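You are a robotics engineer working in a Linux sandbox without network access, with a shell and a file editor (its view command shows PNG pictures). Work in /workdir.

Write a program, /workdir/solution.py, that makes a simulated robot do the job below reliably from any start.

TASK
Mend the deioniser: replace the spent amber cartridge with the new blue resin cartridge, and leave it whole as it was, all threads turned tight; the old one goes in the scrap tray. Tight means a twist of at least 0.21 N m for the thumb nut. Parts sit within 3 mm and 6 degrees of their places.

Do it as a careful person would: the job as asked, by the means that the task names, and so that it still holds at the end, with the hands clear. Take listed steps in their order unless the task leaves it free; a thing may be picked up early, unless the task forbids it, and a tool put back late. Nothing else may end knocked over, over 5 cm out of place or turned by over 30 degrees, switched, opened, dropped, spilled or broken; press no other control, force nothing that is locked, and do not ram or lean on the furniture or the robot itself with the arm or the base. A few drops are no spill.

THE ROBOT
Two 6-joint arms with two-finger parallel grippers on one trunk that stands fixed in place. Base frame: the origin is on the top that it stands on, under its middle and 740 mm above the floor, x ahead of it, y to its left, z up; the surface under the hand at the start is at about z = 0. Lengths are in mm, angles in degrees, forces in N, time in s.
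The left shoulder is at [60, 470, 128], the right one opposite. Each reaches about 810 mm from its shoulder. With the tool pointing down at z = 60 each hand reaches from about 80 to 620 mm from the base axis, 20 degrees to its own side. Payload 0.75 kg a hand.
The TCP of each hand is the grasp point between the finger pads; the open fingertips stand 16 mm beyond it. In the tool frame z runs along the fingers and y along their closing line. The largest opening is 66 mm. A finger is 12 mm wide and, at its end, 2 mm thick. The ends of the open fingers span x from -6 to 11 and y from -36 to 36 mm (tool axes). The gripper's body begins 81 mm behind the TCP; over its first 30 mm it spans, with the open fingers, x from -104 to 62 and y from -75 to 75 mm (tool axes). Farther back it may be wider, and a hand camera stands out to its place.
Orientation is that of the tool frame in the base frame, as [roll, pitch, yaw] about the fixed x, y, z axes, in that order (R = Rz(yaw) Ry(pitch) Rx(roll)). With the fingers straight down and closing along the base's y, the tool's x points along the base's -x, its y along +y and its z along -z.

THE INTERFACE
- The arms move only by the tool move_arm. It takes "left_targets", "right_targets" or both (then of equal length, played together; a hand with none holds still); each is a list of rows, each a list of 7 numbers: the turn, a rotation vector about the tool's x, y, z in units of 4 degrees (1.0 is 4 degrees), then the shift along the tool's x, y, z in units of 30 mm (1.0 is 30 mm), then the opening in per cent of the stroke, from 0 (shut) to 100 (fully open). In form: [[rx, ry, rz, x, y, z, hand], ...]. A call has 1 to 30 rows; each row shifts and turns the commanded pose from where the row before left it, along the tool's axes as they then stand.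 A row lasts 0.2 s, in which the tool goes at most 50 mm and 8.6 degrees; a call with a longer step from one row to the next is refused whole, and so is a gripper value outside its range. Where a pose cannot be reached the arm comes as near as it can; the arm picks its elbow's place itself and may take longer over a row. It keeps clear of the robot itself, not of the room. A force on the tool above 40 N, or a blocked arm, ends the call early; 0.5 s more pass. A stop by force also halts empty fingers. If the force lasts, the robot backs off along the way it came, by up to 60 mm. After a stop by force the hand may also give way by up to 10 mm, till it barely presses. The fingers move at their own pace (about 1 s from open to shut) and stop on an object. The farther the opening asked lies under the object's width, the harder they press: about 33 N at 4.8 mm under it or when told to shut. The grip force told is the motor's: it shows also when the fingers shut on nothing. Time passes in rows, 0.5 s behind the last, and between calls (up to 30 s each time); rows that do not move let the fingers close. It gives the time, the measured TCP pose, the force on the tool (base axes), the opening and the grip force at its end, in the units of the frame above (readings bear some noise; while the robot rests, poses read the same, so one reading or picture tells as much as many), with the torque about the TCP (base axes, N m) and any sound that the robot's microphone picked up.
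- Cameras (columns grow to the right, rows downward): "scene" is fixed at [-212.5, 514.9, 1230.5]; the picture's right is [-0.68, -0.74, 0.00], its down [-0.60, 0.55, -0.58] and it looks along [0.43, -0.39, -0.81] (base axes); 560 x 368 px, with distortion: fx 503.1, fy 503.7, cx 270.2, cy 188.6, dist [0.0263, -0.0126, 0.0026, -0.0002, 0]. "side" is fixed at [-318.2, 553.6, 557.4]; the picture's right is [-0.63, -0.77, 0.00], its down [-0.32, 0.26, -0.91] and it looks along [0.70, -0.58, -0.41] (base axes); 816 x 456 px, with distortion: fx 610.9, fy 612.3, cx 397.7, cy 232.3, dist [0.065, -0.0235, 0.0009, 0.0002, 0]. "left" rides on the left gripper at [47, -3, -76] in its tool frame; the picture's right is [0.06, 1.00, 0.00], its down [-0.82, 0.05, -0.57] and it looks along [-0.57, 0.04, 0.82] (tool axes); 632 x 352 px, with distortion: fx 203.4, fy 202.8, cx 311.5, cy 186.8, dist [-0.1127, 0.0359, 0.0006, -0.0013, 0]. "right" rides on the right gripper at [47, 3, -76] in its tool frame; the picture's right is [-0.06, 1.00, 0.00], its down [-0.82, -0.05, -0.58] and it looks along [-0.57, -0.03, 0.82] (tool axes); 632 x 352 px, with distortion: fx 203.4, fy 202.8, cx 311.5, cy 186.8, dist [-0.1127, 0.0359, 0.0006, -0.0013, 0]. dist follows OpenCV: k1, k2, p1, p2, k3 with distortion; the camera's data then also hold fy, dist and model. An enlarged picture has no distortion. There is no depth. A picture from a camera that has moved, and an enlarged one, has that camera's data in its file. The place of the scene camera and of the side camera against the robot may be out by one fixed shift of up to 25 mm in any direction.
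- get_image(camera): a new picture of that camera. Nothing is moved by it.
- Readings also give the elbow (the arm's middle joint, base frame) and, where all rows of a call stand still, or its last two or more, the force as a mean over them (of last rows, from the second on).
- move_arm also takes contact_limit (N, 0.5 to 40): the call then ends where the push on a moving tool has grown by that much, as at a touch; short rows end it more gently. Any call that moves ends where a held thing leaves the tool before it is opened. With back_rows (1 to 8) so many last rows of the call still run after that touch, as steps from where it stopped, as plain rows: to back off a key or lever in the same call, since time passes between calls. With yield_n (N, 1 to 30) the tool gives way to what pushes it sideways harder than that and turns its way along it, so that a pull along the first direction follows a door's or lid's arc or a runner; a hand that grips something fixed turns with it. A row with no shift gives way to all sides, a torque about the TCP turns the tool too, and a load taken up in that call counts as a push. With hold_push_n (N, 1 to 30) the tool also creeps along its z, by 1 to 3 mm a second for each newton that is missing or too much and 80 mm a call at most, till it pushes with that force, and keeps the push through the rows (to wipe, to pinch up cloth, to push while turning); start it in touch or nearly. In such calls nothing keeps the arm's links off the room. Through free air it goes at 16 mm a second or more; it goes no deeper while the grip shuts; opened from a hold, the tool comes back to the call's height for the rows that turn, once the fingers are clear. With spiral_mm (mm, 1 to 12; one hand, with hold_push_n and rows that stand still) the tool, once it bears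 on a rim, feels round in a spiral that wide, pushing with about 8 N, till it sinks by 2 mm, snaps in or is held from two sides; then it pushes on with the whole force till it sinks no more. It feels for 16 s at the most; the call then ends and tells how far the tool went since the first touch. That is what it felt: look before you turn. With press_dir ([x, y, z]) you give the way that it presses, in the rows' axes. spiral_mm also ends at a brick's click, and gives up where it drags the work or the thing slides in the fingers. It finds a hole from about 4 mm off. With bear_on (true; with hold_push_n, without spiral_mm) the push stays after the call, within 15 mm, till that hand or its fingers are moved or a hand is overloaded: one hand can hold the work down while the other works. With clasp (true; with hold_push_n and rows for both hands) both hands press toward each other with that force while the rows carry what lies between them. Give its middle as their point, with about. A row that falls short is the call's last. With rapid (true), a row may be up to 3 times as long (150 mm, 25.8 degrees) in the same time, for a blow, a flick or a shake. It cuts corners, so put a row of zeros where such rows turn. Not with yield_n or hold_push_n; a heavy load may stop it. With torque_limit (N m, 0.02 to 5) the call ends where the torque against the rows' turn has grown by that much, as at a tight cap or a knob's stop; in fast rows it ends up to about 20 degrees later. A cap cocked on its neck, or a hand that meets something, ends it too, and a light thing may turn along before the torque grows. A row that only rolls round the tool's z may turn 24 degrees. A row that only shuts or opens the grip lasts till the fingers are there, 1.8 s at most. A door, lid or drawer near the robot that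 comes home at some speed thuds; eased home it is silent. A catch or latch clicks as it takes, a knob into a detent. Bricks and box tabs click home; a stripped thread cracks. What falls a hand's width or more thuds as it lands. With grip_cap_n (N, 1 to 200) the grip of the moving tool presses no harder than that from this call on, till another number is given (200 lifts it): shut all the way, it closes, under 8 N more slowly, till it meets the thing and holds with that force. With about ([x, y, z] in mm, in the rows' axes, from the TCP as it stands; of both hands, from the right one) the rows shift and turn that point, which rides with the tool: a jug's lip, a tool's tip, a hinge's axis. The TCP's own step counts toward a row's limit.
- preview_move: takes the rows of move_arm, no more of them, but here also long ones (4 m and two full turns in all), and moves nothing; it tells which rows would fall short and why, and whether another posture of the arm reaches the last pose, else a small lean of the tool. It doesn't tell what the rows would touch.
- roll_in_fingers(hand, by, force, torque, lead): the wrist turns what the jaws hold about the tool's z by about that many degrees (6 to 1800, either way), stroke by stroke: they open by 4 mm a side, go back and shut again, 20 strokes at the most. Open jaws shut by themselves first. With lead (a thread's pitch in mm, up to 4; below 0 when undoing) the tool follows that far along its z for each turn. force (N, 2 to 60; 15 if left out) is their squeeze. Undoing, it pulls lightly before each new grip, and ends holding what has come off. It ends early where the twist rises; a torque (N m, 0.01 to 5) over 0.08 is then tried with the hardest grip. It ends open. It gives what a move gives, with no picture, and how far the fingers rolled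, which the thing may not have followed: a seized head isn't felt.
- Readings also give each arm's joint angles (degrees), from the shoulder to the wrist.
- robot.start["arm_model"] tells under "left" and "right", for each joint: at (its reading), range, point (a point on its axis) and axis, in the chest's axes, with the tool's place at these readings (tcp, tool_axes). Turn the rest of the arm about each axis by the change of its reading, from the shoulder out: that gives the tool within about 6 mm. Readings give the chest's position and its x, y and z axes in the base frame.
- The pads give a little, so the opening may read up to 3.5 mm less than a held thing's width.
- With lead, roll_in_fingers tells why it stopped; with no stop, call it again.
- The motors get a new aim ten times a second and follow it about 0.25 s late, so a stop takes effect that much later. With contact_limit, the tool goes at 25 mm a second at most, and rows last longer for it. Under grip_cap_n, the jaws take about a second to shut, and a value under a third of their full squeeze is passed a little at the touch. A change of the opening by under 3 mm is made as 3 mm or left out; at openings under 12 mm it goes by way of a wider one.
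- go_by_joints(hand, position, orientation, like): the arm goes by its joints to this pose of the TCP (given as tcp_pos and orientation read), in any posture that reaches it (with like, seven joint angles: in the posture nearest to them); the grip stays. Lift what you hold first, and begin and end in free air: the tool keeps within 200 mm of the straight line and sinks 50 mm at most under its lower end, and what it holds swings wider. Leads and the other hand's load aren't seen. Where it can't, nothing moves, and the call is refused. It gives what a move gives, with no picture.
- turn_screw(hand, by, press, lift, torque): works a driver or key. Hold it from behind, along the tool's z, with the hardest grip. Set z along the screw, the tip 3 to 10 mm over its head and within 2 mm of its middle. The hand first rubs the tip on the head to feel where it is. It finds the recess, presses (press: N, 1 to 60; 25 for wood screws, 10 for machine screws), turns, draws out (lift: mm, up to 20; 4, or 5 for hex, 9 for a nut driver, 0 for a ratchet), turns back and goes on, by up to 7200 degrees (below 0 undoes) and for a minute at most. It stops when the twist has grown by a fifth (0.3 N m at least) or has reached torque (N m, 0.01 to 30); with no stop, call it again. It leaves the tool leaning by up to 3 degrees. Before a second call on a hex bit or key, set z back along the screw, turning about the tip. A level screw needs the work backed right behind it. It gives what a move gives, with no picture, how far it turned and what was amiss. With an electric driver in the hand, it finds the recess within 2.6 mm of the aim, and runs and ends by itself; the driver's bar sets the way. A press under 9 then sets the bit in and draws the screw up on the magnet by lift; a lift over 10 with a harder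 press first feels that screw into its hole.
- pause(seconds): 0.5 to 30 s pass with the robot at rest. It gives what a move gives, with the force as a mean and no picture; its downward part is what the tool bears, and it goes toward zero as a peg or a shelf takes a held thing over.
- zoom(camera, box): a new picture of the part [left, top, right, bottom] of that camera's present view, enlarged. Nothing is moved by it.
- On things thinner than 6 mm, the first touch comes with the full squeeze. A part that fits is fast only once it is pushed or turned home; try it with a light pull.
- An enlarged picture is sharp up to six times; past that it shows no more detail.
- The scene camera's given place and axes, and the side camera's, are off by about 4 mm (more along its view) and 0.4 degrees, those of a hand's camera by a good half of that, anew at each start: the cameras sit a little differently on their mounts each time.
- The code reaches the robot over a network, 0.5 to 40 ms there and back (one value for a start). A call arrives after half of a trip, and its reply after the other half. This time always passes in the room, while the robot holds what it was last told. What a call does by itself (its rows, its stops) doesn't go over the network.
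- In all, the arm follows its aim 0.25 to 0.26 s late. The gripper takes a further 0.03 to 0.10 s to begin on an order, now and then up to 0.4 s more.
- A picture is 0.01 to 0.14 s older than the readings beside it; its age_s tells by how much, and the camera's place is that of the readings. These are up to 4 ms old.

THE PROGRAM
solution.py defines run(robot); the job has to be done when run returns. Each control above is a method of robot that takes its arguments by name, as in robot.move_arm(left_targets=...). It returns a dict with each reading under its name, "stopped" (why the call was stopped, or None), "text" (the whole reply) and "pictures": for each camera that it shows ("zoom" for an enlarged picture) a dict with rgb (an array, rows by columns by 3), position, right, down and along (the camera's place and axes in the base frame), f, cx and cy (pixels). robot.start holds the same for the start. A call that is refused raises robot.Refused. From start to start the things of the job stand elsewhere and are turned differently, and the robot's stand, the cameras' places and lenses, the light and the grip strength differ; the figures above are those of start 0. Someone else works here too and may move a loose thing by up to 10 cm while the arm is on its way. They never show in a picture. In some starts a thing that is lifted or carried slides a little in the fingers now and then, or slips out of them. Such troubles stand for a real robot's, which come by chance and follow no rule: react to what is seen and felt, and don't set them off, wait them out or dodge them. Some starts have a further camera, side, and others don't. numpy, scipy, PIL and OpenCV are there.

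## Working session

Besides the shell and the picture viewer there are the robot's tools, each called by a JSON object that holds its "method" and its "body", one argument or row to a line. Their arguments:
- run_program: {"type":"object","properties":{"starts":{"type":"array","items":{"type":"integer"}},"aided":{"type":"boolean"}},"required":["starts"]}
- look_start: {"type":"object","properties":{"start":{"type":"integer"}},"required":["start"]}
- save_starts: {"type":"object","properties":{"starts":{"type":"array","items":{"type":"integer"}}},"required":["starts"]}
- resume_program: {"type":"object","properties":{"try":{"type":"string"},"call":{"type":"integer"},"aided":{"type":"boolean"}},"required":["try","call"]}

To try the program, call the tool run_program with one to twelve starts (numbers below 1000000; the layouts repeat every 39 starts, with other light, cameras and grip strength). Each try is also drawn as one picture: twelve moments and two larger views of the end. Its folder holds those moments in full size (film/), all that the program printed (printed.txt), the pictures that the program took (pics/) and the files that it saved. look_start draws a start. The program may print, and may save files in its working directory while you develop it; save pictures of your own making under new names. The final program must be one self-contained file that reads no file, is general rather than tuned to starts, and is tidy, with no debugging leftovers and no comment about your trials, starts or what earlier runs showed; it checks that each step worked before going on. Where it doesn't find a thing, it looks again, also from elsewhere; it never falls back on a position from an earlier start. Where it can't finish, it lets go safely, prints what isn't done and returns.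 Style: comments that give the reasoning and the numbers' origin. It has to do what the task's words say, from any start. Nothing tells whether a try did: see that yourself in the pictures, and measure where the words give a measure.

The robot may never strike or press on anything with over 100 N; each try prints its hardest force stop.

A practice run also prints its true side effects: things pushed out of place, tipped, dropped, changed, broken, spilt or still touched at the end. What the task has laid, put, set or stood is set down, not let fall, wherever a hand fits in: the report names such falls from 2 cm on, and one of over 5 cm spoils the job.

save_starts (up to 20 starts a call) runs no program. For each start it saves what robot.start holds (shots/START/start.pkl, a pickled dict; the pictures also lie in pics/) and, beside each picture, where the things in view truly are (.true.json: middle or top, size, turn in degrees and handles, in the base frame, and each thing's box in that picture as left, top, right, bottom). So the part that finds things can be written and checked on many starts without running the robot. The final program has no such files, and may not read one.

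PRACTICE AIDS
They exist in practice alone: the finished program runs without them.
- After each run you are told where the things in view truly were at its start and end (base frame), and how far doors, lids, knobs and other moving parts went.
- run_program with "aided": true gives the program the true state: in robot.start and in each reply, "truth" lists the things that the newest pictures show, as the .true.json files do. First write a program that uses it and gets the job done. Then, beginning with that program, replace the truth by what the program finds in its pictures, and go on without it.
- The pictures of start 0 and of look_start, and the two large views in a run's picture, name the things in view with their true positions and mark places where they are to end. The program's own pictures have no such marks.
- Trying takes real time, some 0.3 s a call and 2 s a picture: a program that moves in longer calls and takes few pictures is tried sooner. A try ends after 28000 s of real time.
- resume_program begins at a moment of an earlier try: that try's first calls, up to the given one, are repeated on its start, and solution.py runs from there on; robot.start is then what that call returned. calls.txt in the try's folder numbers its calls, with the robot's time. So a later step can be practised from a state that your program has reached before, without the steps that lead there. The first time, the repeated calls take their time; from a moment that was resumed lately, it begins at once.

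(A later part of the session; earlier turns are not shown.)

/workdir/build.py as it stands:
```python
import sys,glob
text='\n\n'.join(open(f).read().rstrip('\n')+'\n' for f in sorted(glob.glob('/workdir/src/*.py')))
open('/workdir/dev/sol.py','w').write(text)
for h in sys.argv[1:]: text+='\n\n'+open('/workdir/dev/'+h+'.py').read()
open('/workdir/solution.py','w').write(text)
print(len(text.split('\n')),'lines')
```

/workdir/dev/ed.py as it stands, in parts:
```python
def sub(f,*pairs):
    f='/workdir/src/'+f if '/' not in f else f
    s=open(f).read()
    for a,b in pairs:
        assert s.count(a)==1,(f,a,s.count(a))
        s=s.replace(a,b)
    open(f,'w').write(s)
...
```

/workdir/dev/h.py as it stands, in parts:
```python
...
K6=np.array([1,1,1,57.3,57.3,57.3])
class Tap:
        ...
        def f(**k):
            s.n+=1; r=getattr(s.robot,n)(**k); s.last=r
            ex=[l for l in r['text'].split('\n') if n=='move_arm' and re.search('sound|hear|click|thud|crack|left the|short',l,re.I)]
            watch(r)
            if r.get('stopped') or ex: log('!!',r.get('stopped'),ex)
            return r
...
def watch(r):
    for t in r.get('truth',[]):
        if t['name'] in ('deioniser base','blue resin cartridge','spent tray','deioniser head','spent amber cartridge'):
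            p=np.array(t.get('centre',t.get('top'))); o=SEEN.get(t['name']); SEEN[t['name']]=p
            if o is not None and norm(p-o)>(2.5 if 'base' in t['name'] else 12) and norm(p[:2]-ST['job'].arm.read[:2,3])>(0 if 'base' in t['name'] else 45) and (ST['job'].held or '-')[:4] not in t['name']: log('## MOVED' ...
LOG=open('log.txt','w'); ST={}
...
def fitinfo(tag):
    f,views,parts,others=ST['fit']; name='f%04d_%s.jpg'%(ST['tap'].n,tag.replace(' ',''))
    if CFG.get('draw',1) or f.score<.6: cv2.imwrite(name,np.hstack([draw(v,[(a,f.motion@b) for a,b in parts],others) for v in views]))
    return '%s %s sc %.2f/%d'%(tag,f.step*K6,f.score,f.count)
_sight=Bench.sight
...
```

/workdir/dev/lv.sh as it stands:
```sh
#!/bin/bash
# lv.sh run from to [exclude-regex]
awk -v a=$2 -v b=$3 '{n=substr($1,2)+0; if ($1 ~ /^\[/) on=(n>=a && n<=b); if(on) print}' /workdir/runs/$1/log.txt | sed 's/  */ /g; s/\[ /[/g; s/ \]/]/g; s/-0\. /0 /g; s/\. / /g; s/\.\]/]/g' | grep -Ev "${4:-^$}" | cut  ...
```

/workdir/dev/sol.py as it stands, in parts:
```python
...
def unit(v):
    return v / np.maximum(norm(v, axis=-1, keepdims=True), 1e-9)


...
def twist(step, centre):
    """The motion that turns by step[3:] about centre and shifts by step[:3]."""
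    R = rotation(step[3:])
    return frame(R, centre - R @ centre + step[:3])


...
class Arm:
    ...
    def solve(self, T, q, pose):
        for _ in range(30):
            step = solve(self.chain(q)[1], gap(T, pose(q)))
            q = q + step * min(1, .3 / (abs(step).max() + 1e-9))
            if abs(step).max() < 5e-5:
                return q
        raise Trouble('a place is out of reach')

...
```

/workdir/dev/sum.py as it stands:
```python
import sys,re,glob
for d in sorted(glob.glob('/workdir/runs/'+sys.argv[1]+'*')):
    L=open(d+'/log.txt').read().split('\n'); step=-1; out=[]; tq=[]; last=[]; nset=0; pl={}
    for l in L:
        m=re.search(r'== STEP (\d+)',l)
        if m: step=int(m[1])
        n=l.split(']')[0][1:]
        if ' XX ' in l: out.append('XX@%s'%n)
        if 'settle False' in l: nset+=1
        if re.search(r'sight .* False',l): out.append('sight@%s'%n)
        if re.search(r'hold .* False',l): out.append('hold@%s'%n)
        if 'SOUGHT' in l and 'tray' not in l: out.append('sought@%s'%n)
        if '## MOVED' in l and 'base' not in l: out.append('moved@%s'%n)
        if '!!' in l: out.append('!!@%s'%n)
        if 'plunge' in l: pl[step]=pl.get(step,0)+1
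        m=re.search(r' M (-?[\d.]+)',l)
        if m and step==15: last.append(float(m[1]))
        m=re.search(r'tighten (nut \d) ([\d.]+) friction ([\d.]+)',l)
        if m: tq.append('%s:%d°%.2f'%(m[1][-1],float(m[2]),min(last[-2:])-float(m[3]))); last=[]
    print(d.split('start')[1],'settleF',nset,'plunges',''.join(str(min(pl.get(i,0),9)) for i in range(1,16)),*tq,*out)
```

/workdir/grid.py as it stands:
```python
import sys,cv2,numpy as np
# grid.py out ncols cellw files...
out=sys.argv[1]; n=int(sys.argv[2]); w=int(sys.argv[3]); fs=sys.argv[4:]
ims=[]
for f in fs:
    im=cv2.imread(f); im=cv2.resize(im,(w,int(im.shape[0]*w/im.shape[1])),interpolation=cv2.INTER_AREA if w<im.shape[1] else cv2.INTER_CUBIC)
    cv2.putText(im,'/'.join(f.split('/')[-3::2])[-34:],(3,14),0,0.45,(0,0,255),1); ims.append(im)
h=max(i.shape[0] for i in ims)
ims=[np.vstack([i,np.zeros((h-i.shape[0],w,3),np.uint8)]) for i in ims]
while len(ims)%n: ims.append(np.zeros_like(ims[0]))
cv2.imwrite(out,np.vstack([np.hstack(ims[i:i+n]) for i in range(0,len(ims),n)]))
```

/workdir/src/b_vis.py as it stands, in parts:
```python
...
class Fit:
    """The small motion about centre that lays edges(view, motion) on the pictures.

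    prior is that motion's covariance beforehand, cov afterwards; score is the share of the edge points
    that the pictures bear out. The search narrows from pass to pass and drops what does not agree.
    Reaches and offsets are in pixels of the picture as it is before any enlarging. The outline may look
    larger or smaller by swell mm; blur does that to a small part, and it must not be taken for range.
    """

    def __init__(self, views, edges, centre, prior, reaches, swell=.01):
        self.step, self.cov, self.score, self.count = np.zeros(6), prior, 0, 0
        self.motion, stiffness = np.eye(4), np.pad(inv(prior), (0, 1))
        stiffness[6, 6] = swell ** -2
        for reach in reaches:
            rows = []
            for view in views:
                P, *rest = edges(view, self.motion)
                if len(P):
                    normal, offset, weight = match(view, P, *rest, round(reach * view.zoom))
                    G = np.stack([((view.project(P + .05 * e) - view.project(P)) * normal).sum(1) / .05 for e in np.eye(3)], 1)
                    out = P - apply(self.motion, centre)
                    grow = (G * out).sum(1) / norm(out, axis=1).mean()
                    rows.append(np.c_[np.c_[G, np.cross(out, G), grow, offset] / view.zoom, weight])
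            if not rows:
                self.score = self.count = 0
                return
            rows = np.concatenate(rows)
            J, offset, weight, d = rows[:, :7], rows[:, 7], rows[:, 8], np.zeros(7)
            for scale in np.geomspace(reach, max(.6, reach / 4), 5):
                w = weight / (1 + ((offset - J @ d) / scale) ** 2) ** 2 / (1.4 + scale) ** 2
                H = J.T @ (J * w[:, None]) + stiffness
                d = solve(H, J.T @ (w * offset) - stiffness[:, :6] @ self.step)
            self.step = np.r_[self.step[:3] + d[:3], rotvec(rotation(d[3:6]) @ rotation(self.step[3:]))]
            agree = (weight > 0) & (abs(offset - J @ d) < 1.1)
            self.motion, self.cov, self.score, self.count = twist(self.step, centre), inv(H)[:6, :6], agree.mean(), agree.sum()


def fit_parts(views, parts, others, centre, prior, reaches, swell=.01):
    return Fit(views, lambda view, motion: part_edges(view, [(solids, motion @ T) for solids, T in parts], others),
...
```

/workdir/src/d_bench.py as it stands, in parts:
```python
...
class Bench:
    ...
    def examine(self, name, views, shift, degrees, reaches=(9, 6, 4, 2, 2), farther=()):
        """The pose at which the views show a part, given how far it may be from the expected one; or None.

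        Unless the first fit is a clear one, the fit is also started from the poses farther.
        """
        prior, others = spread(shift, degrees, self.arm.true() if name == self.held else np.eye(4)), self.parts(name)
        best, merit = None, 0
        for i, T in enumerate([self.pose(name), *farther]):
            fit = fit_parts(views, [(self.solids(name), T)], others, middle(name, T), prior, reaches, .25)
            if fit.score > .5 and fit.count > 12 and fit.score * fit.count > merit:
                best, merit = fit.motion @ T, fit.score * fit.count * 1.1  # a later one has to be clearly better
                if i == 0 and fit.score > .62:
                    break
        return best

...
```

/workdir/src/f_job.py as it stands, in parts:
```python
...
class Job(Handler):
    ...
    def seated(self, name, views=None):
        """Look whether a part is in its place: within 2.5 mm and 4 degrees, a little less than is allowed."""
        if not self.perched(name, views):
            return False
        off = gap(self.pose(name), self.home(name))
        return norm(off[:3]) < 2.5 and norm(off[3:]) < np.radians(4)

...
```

```bash
cd /workdir && dev/lv.sh 058_start46 395 460 | head -60; echo; dev/lv.sh 058_start35 415 470 | head -60; python grid.py v/g.png 1 1264 runs/058_start43/f0432_exhead.jpg runs/058_start43/f0453_exhead.jpg
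```

```text
[395] sight [0.5 -0.2 0.3 0 -0.1 0] sc 0.90/954 True 
[395] ex blue [0.2 0 1.2 -0.1 0 0] sc 0.92/424 
[395] seated blue True [0 0.2 1.2 0 -0.1 0]
[395] == STEP 9 move_seal
[397] sight [-0.1 0 -0.2 0 0 -0] sc 0.93/888 True 
[397] ex blue [-0.2 0.1 0 0 0 0] sc 0.97/321 
[397] ex seal [0 0.6 1.8 -1.5 0.2 0] sc 0.96/126 
[397] == STEP 10 put_on head
[398] travel [283 206.3 63] roll -55 r 345 err [-1.3 -1.8 0.8 -0.4 0 -0.2]
[401] ex head [-4.9 1.3 0.1 0 0 0.4] sc 0.61/88 of 9 first 0.34 total [-4.9 12.3 0.1]
[402] settle True 0 [0.5 0.5 -1.4] [0.1 0.5 0.1] 
[404] plunge 19.5 of 19.3 n2 Fz 0.9 z 20.5
[406] grip 0 40 w 41.6 32.7 dev [-3.5 -131.3 20.8]
[409] ex head [-0.3 0.1 0 -0.1 0 -0.5] sc 0.35/41 
[412] ex head [-0.4 0.1 4 -0.9 0.1 -0.3] sc 0.67/74 of 5 first 0.54 total [-0.4 0 -0]
[412] hold head [2.8 -0.5 21] [0.7 0.8] True
[413] travel [464.4 199.2 171.7] roll -59 r 486 err [2.1 -3.3 -4 0 0.1 -0.2]
[415] ex head [-0.2 0 0.2 -0.1 -0.1 0.1] sc 0.69/76 
[415] hold head [2.8 -0.7 20.7] [0.7 0.7] True
[415] sight [0.2 -0.1 -0.1 0 0 -0] sc 0.89/303 True 
[417] settle True 1 [-0.4 0.2 0.6] [-0.5 0 -0.1] terr [42.7 4.2 0.2]
[422] plunge 12.8 of 11.5 n5 Fz -0.6 z 146.3
[424] plunge -0.1 of 19.0 n1 Fz 9.5 z 132.8
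[424] press_home 15.1
[426] travel [464.8 199 171.4] roll -59 r 487 err [2 -2.6 -6.5 0.6 0.6 -0.5]
[428] ex head [0 0 1.5 -1 0.1 1.2] sc 0.50/54 of 5 first 0.50 total [0 -0.1 1.5]
[428] hold head [2.7 -0.7 19.3] [1.7 0.7] True
[428] sight [0.7 -0.5 -0.2 -0.1 -0.1 0] sc 0.90/273 True 
[432] settle True 3 [0.4 -0.1 -0.3] [0 0.3 0.3] terr [43 4.2 3.7]
[436] plunge 12.4 of 12.4 n4 Fz -1.0 z 146.2
[440] plunge 0.0 of 20.8 n3 Fz 8.5 z 133.0
[440] press_home 16.7
[442] travel [464.8 197.3 169.9] roll -60 r 488 err [3.6 -3.1 -7.7 0.3 0.5 -0.4]
[444] ex head [0.1 0 -1.1 -0.4 0 0.2] sc 0.49/53 of 5 first 0.49 total None
[444] ex head [-0.1 0 -0.4 -5.7 0.4 -1.4] sc 0.78/82 
[444] hold head [1.8 -0.9 19.6] [7.5 0.7] True
[444] sight [0.3 -0.1 -0.1 0 0 0] sc 0.89/272 True 
[447] settle True 2 [-0.1 0.4 -0.2] [-0.4 0.3 0.2] terr [42.9 3.7 5.4]
[452] plunge 14.2 of 12.3 n5 Fz 1.1 z 144.3
[457] plunge 0.1 of 20.2 n4 Fz 10.4 z 132.2
[457] press_home 16.1
[458] XX g put_on <run_path>.Trouble: the head sticks above its place
[459] TRUTH deioniser [405 203 67] y-94 t0| carbon ca [409 261 64] y-94 t0| cartridge [409 261 95] y-94 t0| blue resi [405 203 64] y-48 t0| cartridge [405 203 95] y-119 t

[419] sight [-0.2 0.3 0 0 0 0] sc 0.89/923 True 
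[419] ex blue [-0.1 0.2 0.6 0 0 0] sc 0.93/426 
[419] seated blue True [-0.2 -0.1 0.6 0 0 0]
[419] == STEP 9 move_seal
[421] sight [0 0 -0.1 0 0 0] sc 0.93/885 True 
[421] ex blue [0 0.1 0 0 0 0] sc 0.96/323 
[421] ex seal [0.5 0.6 2.2 -1.1 0.3 -0] sc 0.97/117 
[421] == STEP 10 put_on head
[422] travel [71.8 202.7 63] roll -17 r 267 err [-3 -1.3 1.1 -0.4 0.6 -0.1]
[423] ## MOVED deioniser head [72 206 8] [13 187 8] -102.0 0
[425] ex head [-6.1 1.4 0 0 0 2.7] sc 0.29/68 of 9 first 0.00 total None
[426] travel [69.4 266.3 222] roll 0 r 203 err [2.6 -0.6 2.2 -0.2 0.3 0.8]
[427] search head []
[428] travel [20.3 171.4 222] roll 130 r 301 err [1.1 -0.8 1.8 -0.4 0 1.2]
[429] search head []
[431] travel [127.1 176.3 222] roll -130 r 301 err [1.2 1.4 -2.8 0.3 0 -0.2]
[432] search head [(array([11.1, 186.7]), 78), (array([20.6, 231.5]), 78)]
[434] travel [-21.6 193.7 164.1] roll 94 r 288 err [-4 -1.6 2.8 -0.6 0.6 -0.3]
[435] search head [(array([10.8, 186.5]), 78)]
[435] SOUGHT head [10.8 186.5 -0.4] False
[436] travel [10.4 184.5 63] roll -2 r 289 err [-2.8 2.5 -0.9 0.6 0.1 -0.9]
[439] ex head [0.4 0 0.1 0 0 0] sc 0.65/98 
[443] settle True 3 [0.2 0.6 -0.1] [-0.3 -0.1 0] 
[445] plunge 17.3 of 17.8 n2 Fz 0.9 z 21.2
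[447] grip 0 40 w 41.7 33.2 dev [139 -163.5 21.2]
[450] ex head [0.6 -0.4 -0.1 -0.1 0.1 0.1] sc 0.54/64 
[453] ex head [0.4 0 -4.1 0.2 0.1 -0.1] sc 0.68/79 of 5 first 0.61 total [0.4 0 0.9]
[453] hold head [3.2 1.1 20.7] [0 -0] True
[454] travel [250 273.9 170.6] roll -55 r 273 err [2.9 3.1 -0.7 0.6 0 0.8]
[456] ex head [0 0 -0.5 0 0 -0] sc 0.98/108 
[456] hold head [3.2 1 21.2] [0 -0] True
[456] sight [0 0.1 0 0 0 -0] sc 0.95/320 True 
[461] settle True 4 [0.2 -0.2 0.4] [-0.1 0.1 0.1] terr [-3.7 1 0.5]
[466] plunge 11.5 of 11.6 n5 Fz -1.8 z 148.2
```

View /workdir/v/g.png

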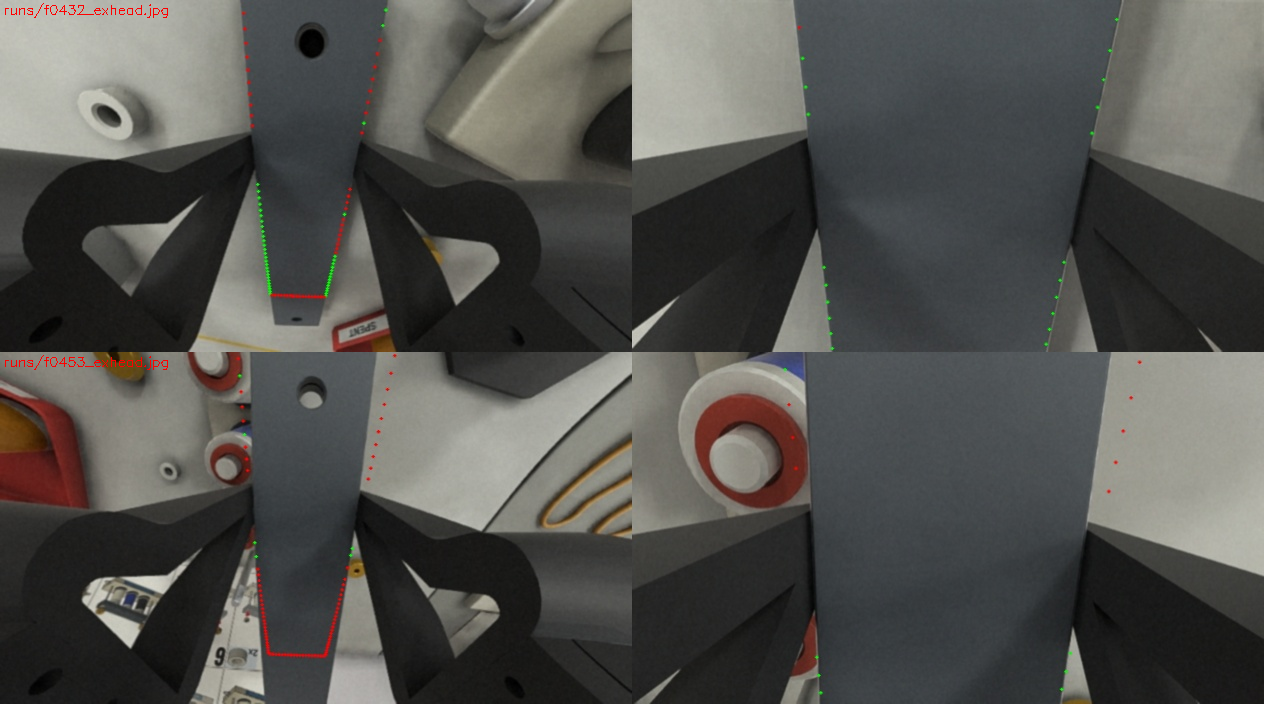

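```bash
cd /workdir && grep -h -o "## MOVED [a-z ]*" runs/0[45]*/log.txt | sort | uniq -c; grep "## MOVED" runs/05[5-8]*/log.txt | grep -v base | cut -c1-150; cat runs/058_start46/log.txt | grep -n "MOVED\|STEP 5\|STEP 6" ; dev/lv.sh 058_start46 255 285 | grep -v "sight\|ex "
```

```text
      3 ## MOVED deioniser base 
      2 ## MOVED deioniser head 
runs/058_start35/log.txt:[423] ## MOVED deioniser head [ 72. 206.   8.] [ 13. 187.   8.] -102.0 0
runs/058_start43/log.txt:[419] ## MOVED deioniser head [117. 150.   8.] [144. 109.   8.] 118.0 0
138:[274] == STEP 5 take_off head
152:[300] == STEP 6 move_seal
[256] settle True 1 [0 -1.3 -0.2] [-0.3 -0.2 -0.2] 
[258] plunge 12.5 of 12.3 n2 Fz 1.4 z 133.1
[260] grip 0 15 w 19.2 13.1 dev [94.8 -1.3 133.2]
[264] hold sleeve 2 [5.9 -0.4 19.9] [-0.5 0.3] True
[265] travel [237.2 43.6 40] roll 142 r 461 err [0.3 -1.7 -4.3 0.5 0.6 0.2]
[266] hold sleeve 2 [5.9 -0.4 19.5] [-0.8 0.3] True
[271] plunge 9.2 of 16.3 n4 Fz 7.4 z 20.7
[274] == STEP 5 take_off head
[275] travel [409.6 207.8 160.4] roll 123 r 437 err [-0.6 -1.4 2 -0.1 -0.2 -0.2]
[280] settle True 1 [-0.5 0.5 0.8] [-0.1 0.2 -0.3] 
[281] plunge 19.0 of 16.8 n1 Fz -0.3 z 115.9
[283] grip 0 40 w 41.6 32.7 dev [-2.1 -0.6 116.2]
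```

```bash
cd /workdir && ls runs/058_start46/pics | awk -F_ '$1>=398 && $1<=412' ; ls runs/058_start43/pics | awk -F_ '$1>=418 && $1<=436'; cat dev/pv.py
```

```text
403_left.json
403_left.png
404_zoom.json
404_zoom.png
407_left.json
407_left.png
408_zoom.json
408_zoom.png
423_left.json
423_left.png
424_zoom.json
424_zoom.png
427_left.json
427_left.png
428_zoom.json
428_zoom.png
import pickle,sys,glob,time,json,os,numpy as np
sys.path.insert(0,'/workdir/dev'); from sol import *
np.set_printoptions(precision=0,suppress=True,linewidth=200)
def load(f):
    n,i,c,d=pickle.load(open(f,'rb')); j=Job.__new__(Job); j.__dict__=d; a=Arm.__new__(Arm); a.__dict__=d['arm']; j.arm=a
    fl=Floor.__new__(Floor); fl.__dict__=d['floor']; j.floor=fl
    if 'bare' not in fl.__dict__:
        g=level_grid(Floor.CENTRE,0,Floor.RADIUS,4); fl.bare=(fl.room(g)>0)&(abs(g[...,:2]-[300,190])<400).all(-1); fl.grid=g; fl.add([])
    return j
def pic(f):
    p=json.load(open(f[:-3]+'json')); p['rgb']=cv2.imread(f)[...,::-1]; return p
def views(j,run,a,b,width=38):
    arm=j.arm; out={}; whole=None
    for f in sorted(glob.glob(f'/workdir/runs/{run}/pics/*.png')):
        n=int(os.path.basename(f).split('_')[0])
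        if not a<=n<=b or 'scene' in f or 'side' in f: continue
        if 'left' in f:
            v=whole=View(pic(f)); read=v.pose@inv(inv(arm.mount)@arm.w['local'])
            P=j.posture(read); q=arm.q.copy()
            for t in np.linspace(0,1,12)[1:]:
                c=j.posture(arm.chain(arm.q)[0])*(1-t)+P*t; q=arm.solve(j.posed(c,c[2]) if t<1 else read,q,lambda q:arm.chain(q)[0])
        elif whole is None: continue
        else: v=View(pic(f),whole.grey); v.zoom=v.f[0]/whole.f[0]
        v.pose=v.local=arm.mount@inv(read)@v.pose; v.q=q; v.width=width; v.hide_fingers(width); arm.placed([v]); out[n]=v
    return out
def draw(view,parts,others=[],half=70,k=3):
    im=np.clip(view.image@inv(OPPONENT).T*view.grey,0,255).astype(np.uint8)[...,::-1].copy()
    c=view.project(parts[0][1][:3,3]); M=np.array([[k,0,-k*(c[0]-half)],[0,k,-k*(c[1]-half)]])
    im=cv2.warpAffine(im,M,(2*half*k,2*half*k),flags=cv2.INTER_CUBIC)
    P,*rest=part_edges(view,parts,others)
    if len(P):
        n,o,w=match(view,P,*rest,round(2*view.zoom))
        for p,kk,x in zip(view.project(P),w,o): cv2.circle(im,tuple(np.round(M@np.r_[p,1]).astype(int).tolist()),2,(0,255,0) if kk>0 and abs(x)<1.1*view.zoom else (0,0,255),-1,cv2.LINE_AA)
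    return im
```

```bash
cd /workdir && cat dev/ed.py && python - <<'E'
import sys; sys.path.insert(0,'dev')
from ed import *
sub('src/b_vis.py','''    that the pictures bear out. The search narrows''','''    that the pictures bear out, least the same for the level direction that is worst off: the sides of a long
    part fit however far it is shifted along them. The search narrows''')
sub('src/b_vis.py','''self.step, self.cov, self.score, self.count = np.zeros(6), prior, 0, 0''','''self.step, self.cov, self.score, self.count, self.least = np.zeros(6), prior, 0, 0, 0''')
sub('src/b_vis.py','''            self.motion, self.cov, self.score, self.count = twist(self.step, centre), inv(H)[:6, :6], agree.mean(), agree.sum()
''','''            self.motion, self.cov, self.score, self.count = twist(self.step, centre), inv(H)[:6, :6], agree.mean(), agree.sum()
            ways = unit(J[:, :2])
            self.least = np.linalg.eigvals(solve(ways.T @ ways + np.eye(2), ways[agree].T @ ways[agree])).real.min()
''')
sub('dev/h.py','''return '%s %s sc %.2f/%d'%(tag,f.step*K6,f.score,f.count)''','''return '%s %s sc %.2f/%d L%.2f'%(tag,f.step*K6,f.score,f.count,f.least)''')
sub('src/d_bench.py','''            if fit.score > .5 and fit.count > 12 and fit.score * fit.count > merit:
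                best, merit''','''            ends = fit.least > .3 or name not in ('head', 'tray') or name not in self.loose
            if ends and fit.score > .5 and fit.count > 12 and fit.score * fit.count > merit:
                best, merit''')
sub('dev/h.py','''norm(p[:2]-ST['job'].arm.read[:2,3])>(0 if 'base' in t['name'] else 45)''','''(norm(p[:2]-ST['job'].arm.read[:2,3])>(0 if 'base' in t['name'] else 45) or ST['job'].arm.opening>0 and p[2]<20 and o[2]<20)''')
E
echo '{"draw":0,"resume":"058_start43/step10.pkl","last":11}' > dev/cfg.json; python build.py h; python dev/sum.py 058 | cut -c1-260
```

```text
def sub(f,*pairs):
    f='/workdir/src/'+f if '/' not in f else f
    s=open(f).read()
    for a,b in pairs:
        assert s.count(a)==1,(f,a,s.count(a))
        s=s.replace(a,b)
    open(f,'w').write(s)
def between(f,a,b,new):
    f='/workdir/src/'+f if '/' not in f else f
    s=open(f).read(); i=s.index(a); j=s.index(b,i+1) if b else len(s)
    open(f,'w').write(s[:i]+new+s[j:])
1899 lines
27 settleF 3 plunges 332225250333222 2:133°0.30 1:20°0.32
30 settleF 2 plunges 332223230333222 2:108°0.27 1:5°0.37
32 settleF 0 plunges 332223230333262 2:84°0.27 1:5°0.39 XX@616
34 settleF 1 plunges 332223230333222 2:128°0.27 1:15°0.31
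35 settleF 1 plunges 332225230333223 2:97°0.27 1:36°0.30 2:9°0.32 moved@423 sought@435
36 settleF 0 plunges 332223230335222 2:116°0.29 1:22°0.32
39 settleF 2 plunges 332223230333223 2:123°0.29 1:37°0.34 2:9°0.35
41 settleF 1 plunges 332223230333222 2:118°0.29 1:13°0.32
42 settleF 2 plunges 332223230363222 2:125°0.27 1:20°0.25 XX@473
43 settleF 1 plunges 332225230900000 moved@419 XX@482 XX@558 XX@636 XX@709 XX@787 XX@866
45 settleF 1 plunges 332223230333222 2:187°0.31 1:16°0.28
46 settleF 1 plunges 332223230900000 XX@458 XX@511 XX@588 XX@670 XX@753 XX@827Traceback (most recent call last):
  File "<stdin>", line 3, in <module>
  File "/workdir/dev/ed.py", line 4, in sub
    for a,b in pairs:
        ^^^
ValueError: too many values to unpack (expected 2)
```

{"method": "resume_program", "body": {
  "try": "058_start43",
  "call": 417,
  "aided": true
}}

```text
start 43: the program ran to its end; ended at 1099 s after 473 calls; force stops 0; side effects: di head is still touched; picture: runs/059_start43/film.png
truly, at the start (base frame, mm): deioniser base middle [266.0, 258.0, 67.0], turned -171.0 degrees; carbon cartridge middle [324.0, 267.0, 64.0], turned -171.0 degrees; blue resin cartridge middle [291.0, 432.0, 42.0], turned 71.0 degrees; fine filter cartridge middle [209.0, 249.0, 64.0], turned -171.0 degrees; deioniser head middle [266.0, 258.0, 105.0], turned -171.0 degrees; pressure sleeve middle [365.0, 273.0, 118.0], turned -171.0 degrees; pressure sleeve middle [168.0, 242.0, 118.0], turned -171.0 degrees; thumb nut middle [365.0, 273.0, 131.0], turned -171.0 degrees; thumb nut middle [168.0, 242.0, 131.0], turned -171.0 degrees; spent amber cartridge middle [266.0, 258.0, 64.0], turned -171.0 degrees; spent tray top [331.0, 8.0, 4.0], turned -105.0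 degrees; sonde body middle [340.0, -430.0, 38.0], turned -90.0 degrees; sealing ring middle [215.0, -430.0, 16.0], turned -90.0 degrees; seal rest middle [215.0, -430.0, 7.0], turned -90.0 degrees; battery middle [248.0, -305.0, 30.0], turned -90.0 degrees; battery middle [202.0, -305.0, 30.0], turned -90.0 degrees
truly, at the end (base frame, mm): deioniser base middle [267.0, 258.0, 67.0], turned -171.0 degrees; carbon cartridge middle [324.0, 268.0, 64.0], turned -170.0 degrees; cartridge seal middle [324.0, 267.0, 95.0], turned -170.0 degrees; blue resin cartridge middle [267.0, 258.0, 64.0], turned 36.0 degrees; cartridge seal middle [267.0, 258.0, 95.0], turned -170.0 degrees; fine filter cartridge middle [209.0, 248.0, 64.0], turned -172.0 degrees; cartridge seal middle [209.0, 248.0, 95.0], turned -172.0 degrees; deioniser head middle [348.0, 267.0, 164.0], turned -171.0 degrees; pressure sleeve middle [315.0, 159.0, 5.0], turned 135.0 degrees; pressure sleeve middle [38.0, 134.0, 5.0], turned -15.0 degrees; thumb nut middle [410.0, 418.0, 8.0], turned 114.0 degrees; thumb nut middle [219.0, 135.0, 8.0], turned -34.0 degrees; spent amber cartridge middle [300.0, 27.0, 46.0], turned 180.0 degrees; spent tray top [331.0, 8.0, 4.0], turned -105.0 degrees; leaflet middle [555.0, 157.0, 133.0], turned -86.0 degrees; scrap tray middle [331.0, 8.0, 12.0], turned -105.0 degrees
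Trying to put on the head: the head sticks above its place.
Trying to put on the head: the head sticks above its place.
Trying to put on the head: the head sticks above its place.
Trying to put on the head: the head sticks above its place.
Trying to put on the head: the head sticks above its place.
Trying to put on the head: the head sticks above its place.
FAILED put on the head
real 408 s cpu 34
```

```bash
cd /workdir && python - <<'E'
import sys; sys.path.insert(0,'dev')
from ed import *
sub('b_vis.py',('''    that the pictures bear out. The search narrows''','''    that the pictures bear out, least the same for the level direction that is worst off: the sides of a long
    part fit however far it is shifted along them. The search narrows'''),
('''self.step, self.cov, self.score, self.count = np.zeros(6), prior, 0, 0''','''self.step, self.cov, self.score, self.count, self.least = np.zeros(6), prior, 0, 0, 0'''),
('''            self.motion, self.cov, self.score, self.count = twist(self.step, centre), inv(H)[:6, :6], agree.mean(), agree.sum()
''','''            self.motion, self.cov, self.score, self.count = twist(self.step, centre), inv(H)[:6, :6], agree.mean(), agree.sum()
            ways = unit(J[:, :2])
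            self.least = np.linalg.eigvals(solve(ways.T @ ways + np.eye(2), ways[agree].T @ ways[agree])).real.min()
'''))
sub('dev/h.py',('''return '%s %s sc %.2f/%d'%(tag,f.step*K6,f.score,f.count)''','''return '%s %s sc %.2f/%d L%.2f'%(tag,f.step*K6,f.score,f.count,f.least)'''),
('''norm(p[:2]-ST['job'].arm.read[:2,3])>(0 if 'base' in t['name'] else 45)''','''(norm(p[:2]-ST['job'].arm.read[:2,3])>(0 if 'base' in t['name'] else 45) or ST['job'].arm.opening>0 and p[2]<20 and o[2]<20)'''))
sub('d_bench.py',('''            if fit.score > .5 and fit.count > 12 and fit.score * fit.count > merit:
                best, merit''','''            ends = fit.least > .3 or name not in ('head', 'tray') or name not in self.loose
            if ends and fit.score > .5 and fit.count > 12 and fit.score * fit.count > merit:
                best, merit'''))
E
python build.py h && grep -c least solution.py
```

```text
1903 lines
10
```

{"method": "resume_program", "body": {
  "try": "058_start43",
  "call": 417,
  "aided": true
}}

```text
start 43: the program ran to its end; ended at 603 s after 44 calls; force stops 0; side effects: none; picture: runs/060_start43/film.png
truly, at the start (base frame, mm): deioniser base middle [266.0, 258.0, 67.0], turned -171.0 degrees; carbon cartridge middle [324.0, 267.0, 64.0], turned -171.0 degrees; blue resin cartridge middle [291.0, 432.0, 42.0], turned 71.0 degrees; fine filter cartridge middle [209.0, 249.0, 64.0], turned -171.0 degrees; deioniser head middle [266.0, 258.0, 105.0], turned -171.0 degrees; pressure sleeve middle [365.0, 273.0, 118.0], turned -171.0 degrees; pressure sleeve middle [168.0, 242.0, 118.0], turned -171.0 degrees; thumb nut middle [365.0, 273.0, 131.0], turned -171.0 degrees; thumb nut middle [168.0, 242.0, 131.0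], turned -171.0 degrees; spent amber cartridge middle [266.0, 258.0, 64.0], turned -171.0 degrees; spent tray top [331.0, 8.0, 4.0], turned -105.0 degrees; sonde body middle [340.0, -430.0, 38.0], turned -90.0 degrees; sealing ring middle [215.0, -430.0, 16.0], turned -90.0 degrees; seal rest middle [215.0, -430.0, 7.0], turned -90.0 degrees; battery middle [248.0, -305.0, 30.0], turned -90.0 degrees; battery middle [202.0, -305.0, 30.0], turned -90.0 degrees
truly, at the end (base frame, mm): deioniser base middle [266.0, 258.0, 67.0], turned -171.0 degrees; carbon cartridge middle [324.0, 268.0, 64.0], turned -170.0 degrees; cartridge seal middle [324.0, 267.0, 95.0], turned -170.0 degrees; blue resin cartridge middle [266.0, 259.0, 64.0], turned 36.0 degrees; cartridge seal middle [266.0, 259.0, 95.0], turned -170.0 degrees; fine filter cartridge middle [209.0, 249.0, 64.0], turned -171.0 degrees; cartridge seal middle [209.0, 249.0, 95.0], turned -171.0 degrees; deioniser head middle [267.0, 258.0, 105.0], turned -171.0 degrees; pressure sleeve middle [315.0, 159.0, 5.0], turned 135.0 degrees; pressure sleeve middle [38.0, 134.0, 5.0], turned -15.0 degrees; thumb nut middle [410.0, 418.0, 8.0], turned 114.0 degrees; thumb nut middle [219.0, 135.0, 8.0], turned -34.0 degrees; spent amber cartridge middle [300.0, 27.0, 46.0], turned 180.0 degrees; spent tray top [331.0, 8.0, 4.0], turned -105.0 degrees; scrap tray middle [331.0, 8.0, 12.0], turned -105.0 degrees; leaflet middle [555.0, 157.0, 133.0], turned -86.0 degrees
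11@461 real 31 s cpu 5
```

```bash
cd /workdir && dev/lv.sh $(ls runs | tail -1) 417 520 | head -70; echo ----; dev/lv.sh 058_start32 575 660 "ex |sight" | head -70
```

```text
[417] == STEP 10 put_on head
[418] travel [118 156.3 63] roll 18 r 319 err [-2.4 -1.7 0 -0.3 0.4 0.3]
[419] ## MOVED deioniser head [117 150 8] [144 109 8] 118.0 0
[421] ex head [1.3 0.7 0.2 0 0 -1] sc 0.79/120 L0.00 of 9 first 0.77 total None
[422] travel [105.9 218.8 222] roll 0 r 255 err [0.2 0.8 1.5 -0.1 0.3 -0]
[423] search head [(array([150.2, 108.8]), 118), (array([167.7, 75.8]), 118)]
[424] travel [179.7 124.5 164.1] roll -81 r 365 err [1 0.6 -2.4 0.1 0.5 0.8]
[425] search head [(array([150.8, 109.3]), 118), (array([170.8, 72.5]), 118)]
[425] SOUGHT head [150.8 109.3 -0.4] False
[426] travel [151.8 107.6 63] roll 14 r 373 err [0.9 -0.1 0.5 -0.2 0 0.7]
[429] ex head [-0.3 -0.2 0.2 0 0 -0.1] sc 0.87/126 L0.85 
[430] settle True 0 [0.3 -0.5 0.6] [0.1 0.1 -0.1] 
[432] plunge 17.8 of 17.2 n2 Fz 1.3 z 20.2
[434] grip 0 40 w 41.7 33.0 dev [144 128.3 20.4]
[437] ex head [-0.3 0 0.1 -0.1 -0.1 -0.3] sc 0.68/79 L0.62 
[440] ex head [-0.1 -0.1 0.9 0.4 0.2 0.1] sc 1.00/114 L0.95 
[440] hold head [1.3 -0.4 19.6] [-0.4 0.4] True
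[441] travel [264.9 313.6 170] roll 46 r 257 err [1.7 3.1 2.5 0.3 -0.3 0.6]
[443] ex head [0 0.1 0.1 0 -0.1 0.2] sc 0.99/109 L0.95 
[443] hold head [1.3 -0.3 19.6] [-0.3 0.4] True
[443] sight [0.2 0.2 0 0 0 0] sc 0.89/262 L0.86 True 
[447] settle True 3 [0.5 -0.2 -0.6] [-0.2 -0.4 -0.1] terr [-6 -0.7 -0.6]
[452] plunge 12.9 of 12.7 n5 Fz -1.9 z 146.4
[456] plunge 3.2 of 8.2 n3 Fz 8.1 z 117.5
[456] press_home 1.0
[461] sight [0.1 -0.1 0.1 0.1 0 0] sc 0.92/245 L0.57 True 
[461] ex head [0 -0.2 1 0.2 0 0.1] sc 0.99/140 L0.82 
[461] seated head True [0 0.1 1 -0.2 0 0.1]
----
[575] roll 129 q7 -122.8 M 0.09 F [0.6 -1 1.5] dev [-99.4 -0.5 144.6] 
[581] seated nut 1 True [-0.1 0.1 0.2 -0.3 0 0]
[581] == STEP 14 run_down nut 2
[582] travel [96 134.6 63.4] roll -129 r 337 err [-2.7 -1.9 2.4 -0.5 0.9 -0.1]
[587] settle True 1 [-0.5 -0.4 -0.2] [0.2 0.4 -0.1] 
[590] plunge 18.1 of 17.1 n3 Fz 0.4 z 20.5
[592] grip 0 20 w 29.3 19.1 dev [30.9 -228.8 20.6]
[596] hold nut 2 [-1.7 -0.6 20.8] [1 -0.5] True
[598] travel [326.6 63.9 170.6] roll 128 r 485 err [2.3 1.9 -1.7 0.7 -0.1 0.7]
[600] hold nut 2 [-1.7 -0.4 19.6] [0.9 -0.4] True
[601] settle True 0 [0.5 -0.1 1.6] [-0.3 -0.3 0.3] terr [-7.3 -0.8 -0.5]
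[608] plunge 6.5 of 8.9 n7 Fz 10.3 z 150.6
[609] grip 0 20 w 28.8 18.1 dev [102.3 -0.5 150.5]
[611] roll 131 q7 -2.4 M 0.05 F [-2.1 3.4 -2.6] dev [103.2 0.9 153.6] 
[613] roll 131 q7 -133.3 M 0.03 F [-1.2 2.3 -3] dev [104.3 0.1 155.2] 
[616] plunge 7.4 of -6.0 n2 Fz -1.3 z 163.4
[616] XX g run_down <run_path>.Trouble: the nut 2 has walked off its rod
[617] TRUTH deioniser [328 146 67] y-94 t0| carbon ca [332 204 64] y-94 t0| blue resi [328 147 64] y15 t0| fine filt [324 89 64] y-93 t0| deioniser [328 146 105] y-94 t0|
[619] grip 0 None w 28.6 17.6 dev [106.7 -0.4 165.9]
[622] travel [327 63.6 169.5] roll 128 r 486 err [0.2 1.7 -5.1 0.7 -0.1 -0]
[624] hold nut 2 [-1.6 0 17.5] [0.5 -0.5] True
[627] settle True 2 [0.2 0.3 -1] [0.3 0.1 -0.2] terr [-6.5 -0.3 -3.1]
[633] plunge 7.4 of 11.5 n6 Fz 8.7 z 150.0
[635] travel [326.6 63.3 167.4] roll 128 r 486 err [-1.7 0.4 0.8 -0.1 -0.3 -0]
[637] hold nut 2 [-1.6 -0.2 18.6] [0.2 -0.5] True
[639] settle True 1 [0.5 -0.2 0.7] [-0.1 0.2 -0.2] terr [-6.2 -0.7 -1.3]
[644] plunge 2.9 of 9.8 n5 Fz 10.3 z 153.9
[646] travel [326.5 63.3 168.5] roll 128 r 486 err [1.1 0 -2.6 0.2 0.3 0.1]
[648] hold nut 2 [-1.6 -0.4 18] [0.1 -0.6] True
[653] settle True 4 [-0.1 -0.4 -1] [0.2 0.1 0.3] terr [-6.3 -0.7 -2]
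[659] plunge 7.8 of 11.4 n6 Fz 10.4 z 150.2
[660] grip 0 20 w 28.6 19.3 dev [101.8 -0.9 150.2]
```

```bash
cd /workdir && dev/lv.sh 058_start42 440 515 | head -70; echo; dev/lv.sh 058_start45 640 760 "ex |sight" | head -90
```

```text
[440] settle True 3 [0.1 0.5 -0] [0.4 -0.4 0.1] 
[441] plunge 12.0 of 12.4 n1 Fz 1.2 z 20.8
[443] grip 0 15 w 18.8 15.7 dev [-209.1 152.7 20.7]
[445] ex sleeve 1 [0.2 0 0 0 0 0] sc 0.55/69 
[447] ex sleeve 1 [0 0 -0.5 0 0 -0] sc 0.67/83 
[447] hold sleeve 1 [2.9 0.1 21.2] [0.3 -0.6] True
[448] travel [246.4 253.8 171.1] roll 12 r 285 err [-0.3 -1.6 4.8 -0.4 0 0]
[450] ex sleeve 1 [0.1 0.1 0.6 0.1 0.1 0] sc 0.69/119 
[450] hold sleeve 1 [2.9 0.2 20.6] [0.2 -0.5] True
[450] sight [-0.3 -0.1 -0.1 0 0 -0] sc 0.95/230 True 
[459] settle False 8 [-0.4 -0.3 0.1] [0.2 0.7 -1.9] terr [-4.8 11.6 -0.9]
[459] settle True 0 [-0.4 -0.3 0.1] [0.2 0.7 -1.9] terr [-4.8 11.6 -0.9]
[464] plunge 12.8 of 12.1 n5 Fz -0.4 z 146.9
[468] plunge 5.6 of 8.5 n3 Fz 8.2 z 132.5
[468] press_home -1.0
[473] sight [0.1 0 -0.1 0 0 -0] sc 0.77/313 True 
[473] ex sleeve 1 [0.5 0.3 2.5 0 0 0] sc 0.96/139 
[473] seated sleeve 1 False [0.1 0.6 2.5 0 0 0]
[473] XX g put_on <run_path>.Trouble: the sleeve 1 is not in its place
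[474] TRUTH deioniser [285 176 67] y-52 t0| carbon ca [250 222 64] y-52 t0| blue resi [285 176 64] y-38 t0| fine filt [321 130 64] y-52 t0| deioniser [285 176 105] y-52 t
[478] travel [237.7 260.6 172.7] roll 13 r 274 err [0.8 0.2 1.4 0.1 0 0.3]
[481] sight [-0.1 0.1 -0.2 0 0 -0] sc 0.92/417 True 
[481] ex sleeve 1 [-0.1 0.1 0 0 0 0] sc 0.98/131 
[482] settle True 0 [-0.6 0 0.2] [0.2 0.2 -0] 
[483] plunge 12.2 of 12.0 n1 Fz -0.3 z 135.6
[485] grip 0 15 w 18.9 12.4 dev [-95.2 1.1 135.7]
[487] ex sleeve 1 [0.4 0.2 0 0 0 0] sc 0.88/93 
[489] ex sleeve 1 [0.1 0.1 -0.4 0.1 0.2 0] sc 0.81/98 
[489] hold sleeve 1 [4.7 0.5 20.5] [-0.9 0.2] True
[490] travel [247.2 252.1 170.7] roll 12 r 287 err [0 0 -2.4 0.1 0.1 0]
[492] ex sleeve 1 [0.1 0.1 -0.4 0.2 0.3 0] sc 0.73/128 
[492] hold sleeve 1 [4.7 0.7 20.9] [-1.2 0.2] True
[492] sight [0.3 -0.1 0 0 0 -0] sc 0.94/238 True 
[495] settle True 2 [-0.5 -0.2 -0] [-0.3 0.2 0.2] terr [-4 12.5 -0.8]
[499] plunge 13.1 of 12.2 n4 Fz 0.0 z 147.1
[503] plunge 4.5 of 7.0 n3 Fz 11.2 z 132.3
[503] press_home -1.5
[508] sight [0.1 -0.4 0.1 0 0 -0] sc 0.90/378 True 
[508] ex sleeve 1 [0 0.1 1.9 0 0.1 0] sc 0.99/147 
[508] seated sleeve 1 True [-0.1 0.1 1.9 -0.1 0 0]
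[508] == STEP 12 put_on sleeve 2
[509] travel [93.9 107.6 57.2] roll 9 r 364 err [-0.6 -1.8 3.2 -0.4 0.1 0.1]
[512] ex sleeve 2 [-0.2 0.3 0.1 0 0 0] sc 0.72/126 
[514] settle True 1 [-1.2 -0.2 1] [-0.3 0.2 0] 

[640] roll 134 q7 -133.7 M 0.07 F [-1.7 4.1 -3.7] dev [100.6 0.2 147.9] 
[643] settle True 0 [0.6 2.1 -1.1] [0.2 -0.1 0] 
[644] grip 0 20 w 28.6 18.9 dev [102.2 0.3 149.5]
[646] roll 134 q7 0.9 M 0.08 F [-1.2 2 2.5] dev [98.9 -0.4 149.1] 
[648] roll 134 q7 -133.1 M 0.07 F [2.9 -1.1 0.1] dev [100.6 2.3 148.4] 
[651] settle True 0 [-1.1 1.9 -1.7] [0.1 0.1 0] 
[652] grip 0 20 w 28.6 17.3 dev [101.9 0.5 149.2]
[654] roll 134 q7 1.0 M 0.05 F [-1.1 8.4 0.6] dev [99.3 -0.2 149.2] 
[656] roll 134 q7 -133.0 M 0.05 F [0.2 1.7 0.7] dev [100.7 1.7 148.6] 
[660] settle True 1 [-0.1 1.5 -1.3] [-0.1 0.1 -0.5] 
[661] grip 0 20 w 28.7 17.2 dev [100.9 0.5 147]
[663] roll 135 q7 1.5 M 0.05 F [1.3 0.3 -0.8] dev [99.9 0.2 146.7] 
[665] roll 135 q7 -132.9 M 0.08 F [-0.1 0.3 0.6] dev [100.7 1.3 146.2] 
[668] settle True 0 [-0.4 1.2 -0.9] [-0.2 0 0] 
[669] grip 0 20 w 28.9 18.1 dev [100.8 0.6 146.5]
[671] roll 134 q7 0.8 M 0.10 F [0.2 1.9 0.3] dev [100.1 0.5 146.2] 
[673] roll 134 q7 -132.6 M 0.10 F [-0.5 2.7 -0.4] dev [100.6 1.2 145.8] 
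[679] seated nut 2 True [0 0 0.4 -0.5 -0.2 0]
[679] == STEP 15 tighten_both
[681] travel [168.6 106.5 187] roll 128 r 379 err [1.5 -0.5 1.2 -0.5 0 0.1]
[687] settle True 2 [0.4 -0.5 0.2] [-0.2 0 0.2] 
[688] plunge 18.1 of 17.1 n1 Fz -1.1 z 143.9
[690] grip 0 200 w 29.0 32.7 dev [99.6 0.7 144.6]
[692] roll 5 q7 121.1 M 0.07 F [-0.2 2.2 0.3] dev [99.7 0.8 144.6] 
[693] roll 15 q7 106.0 M 0.12 F [-1.2 3.8 1.1] dev [99.8 0.9 144.6] 
[694] roll 15 q7 91.1 M 0.14 F [-1 2.7 1] dev [99.8 1.1 144.5] 
[695] roll 15 q7 76.1 M 0.12 F [-0.6 0.4 -1] dev [100.1 1 144.3] 
[696] roll 15 q7 61.3 M 0.11 F [0.2 1 -0.5] dev [100.2 1.1 144.2] 
[697] roll 15 q7 46.2 M 0.15 F [-1.3 -1.1 -0.1] dev [100.4 1.2 144.1] 
[698] roll 15 q7 31.2 M 0.20 F [-0.4 -1.6 -0.2] dev [100.4 1.2 144] 
[699] roll 15 q7 16.1 M 0.17 F [-0.6 -1.6 -0.2] dev [100.5 1.2 143.9] 
[700] roll 15 q7 1.5 M 0.22 F [-1.4 0.7 -0.1] dev [100.7 1.1 143.9] 
[701] roll 13 q7 -12.2 M 0.25 F [-0.8 1.1 -0.7] dev [100.9 1.1 143.9] 
[702] roll 10 q7 -23.3 M 0.28 F [-1.5 0.7 0.3] dev [101 1 143.8] 
[703] roll 8 q7 -31.3 M 0.34 F [-0.5 -1.1 0.7] dev [101 1 143.8] 
[704] roll 4 q7 -35.5 M 0.30 F [-0.6 1.6 -0.2] dev [100.9 0.8 143.8] 
[705] roll 6 q7 -41.9 M 0.28 F [-0.5 2.3 -0.2] dev [100.4 0.6 143.9] 
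[706] roll 8 q7 -49.8 M 0.30 F [-0.9 1.3 0.4] dev [99.8 0.8 144] 
[707] roll 6 q7 -55.8 M 0.39 F [-0.8 -0.7 -0.6] dev [99.8 0.8 144] 
[708] roll 4 q7 -60.0 M 0.40 F [-1.2 1.2 0.4] dev [99.8 0.8 144] 
[711] tighten nut 2 187.09090909090912 friction 0.080
[713] travel [238.3 293.8 187] roll 129 r 250 err [0.3 2.1 0.1 0 -0.1 0.2]
[721] settle True 4 [0.5 -0.2 -0.1] [-0.1 0 -0.2] 
[723] plunge 18.3 of 17.5 n2 Fz 0.1 z 144.1
[725] grip 0 200 w 29.0 32.5 dev [-100.8 0.4 144.1]
[727] roll 5 q7 122.8 M 0.29 F [1.2 -1.9 0] dev [-100.8 0.5 144.1] 
[728] roll 7 q7 115.5 M 0.38 F [2.1 -2.8 1.1] dev [-100.8 0.5 144.1] 
[729] roll 4 q7 111.8 M 0.36 F [0 -2.2 -0.1] dev [-100.7 0.9 144.1] 
[732] tighten nut 1 16.72727272727273 friction 0.080
[732] == STEP 16 inspect
[733] travel [183 207.8 228.4] roll 44 r 289 err [-0.9 0.1 1.4 -0.2 0.2 -0.1]
[734] seated blue True [0.2 -0.5 -0.2 -0.5 -0.1 0]
[734] seated head True [0 0.1 0.1 -0.8 0.1 0.1]
[734] seated nut 1 True [0.1 0.4 0.7 -0.2 0 0]
[734] seated nut 2 True [0.1 -0.1 -0.3 0.1 0 0]
```

```bash
cd /workdir && python - <<'E'
import sys; sys.path.insert(0,'dev')
from ed import *
sub('f_job.py',('''        """Look whether a part is in its place: within 2.5 mm and 4 degrees, a little less than is allowed."""''',
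'''        """Look whether a part is in its place: within 2.5 mm and 4 degrees, a little less than is allowed.

        One picture from above tells the height only to 2 mm or so; that is given 3.5.
        """'''),
('''return norm(off[:3]) < 2.5 and norm(off[3:]) < np.radians(4)''','''return norm(off[:2]) < 2.5 and abs(off[2]) < 3.5 and norm(off[3:]) < np.radians(4)'''))
E
echo '{"draw":0}' > dev/cfg.json; python build.py h; cat dev/sum.py
```

```text
1906 lines
import sys,re,glob
for d in sorted(glob.glob('/workdir/runs/'+sys.argv[1]+'*')):
    L=open(d+'/log.txt').read().split('\n'); step=-1; out=[]; tq=[]; last=[]; nset=0; pl={}
    for l in L:
        m=re.search(r'== STEP (\d+)',l)
        if m: step=int(m[1])
        n=l.split(']')[0][1:]
        if ' XX ' in l: out.append('XX@%s'%n)
        if 'settle False' in l: nset+=1
        if re.search(r'sight .* False',l): out.append('sight@%s'%n)
        if re.search(r'hold .* False',l): out.append('hold@%s'%n)
        if 'SOUGHT' in l and 'tray' not in l: out.append('sought@%s'%n)
        if '## MOVED' in l and 'base' not in l: out.append('moved@%s'%n)
        if '!!' in l: out.append('!!@%s'%n)
        if 'plunge' in l: pl[step]=pl.get(step,0)+1
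        m=re.search(r' M (-?[\d.]+)',l)
        if m and step==15: last.append(float(m[1]))
        m=re.search(r'tighten (nut \d) ([\d.]+) friction ([\d.]+)',l)
        if m: tq.append('%s:%d°%.2f'%(m[1][-1],float(m[2]),min(last[-2:])-float(m[3]))); last=[]
    print(d.split('start')[1],'settleF',nset,'plunges',''.join(str(min(pl.get(i,0),9)) for i in range(1,16)),*tq,*out)
```

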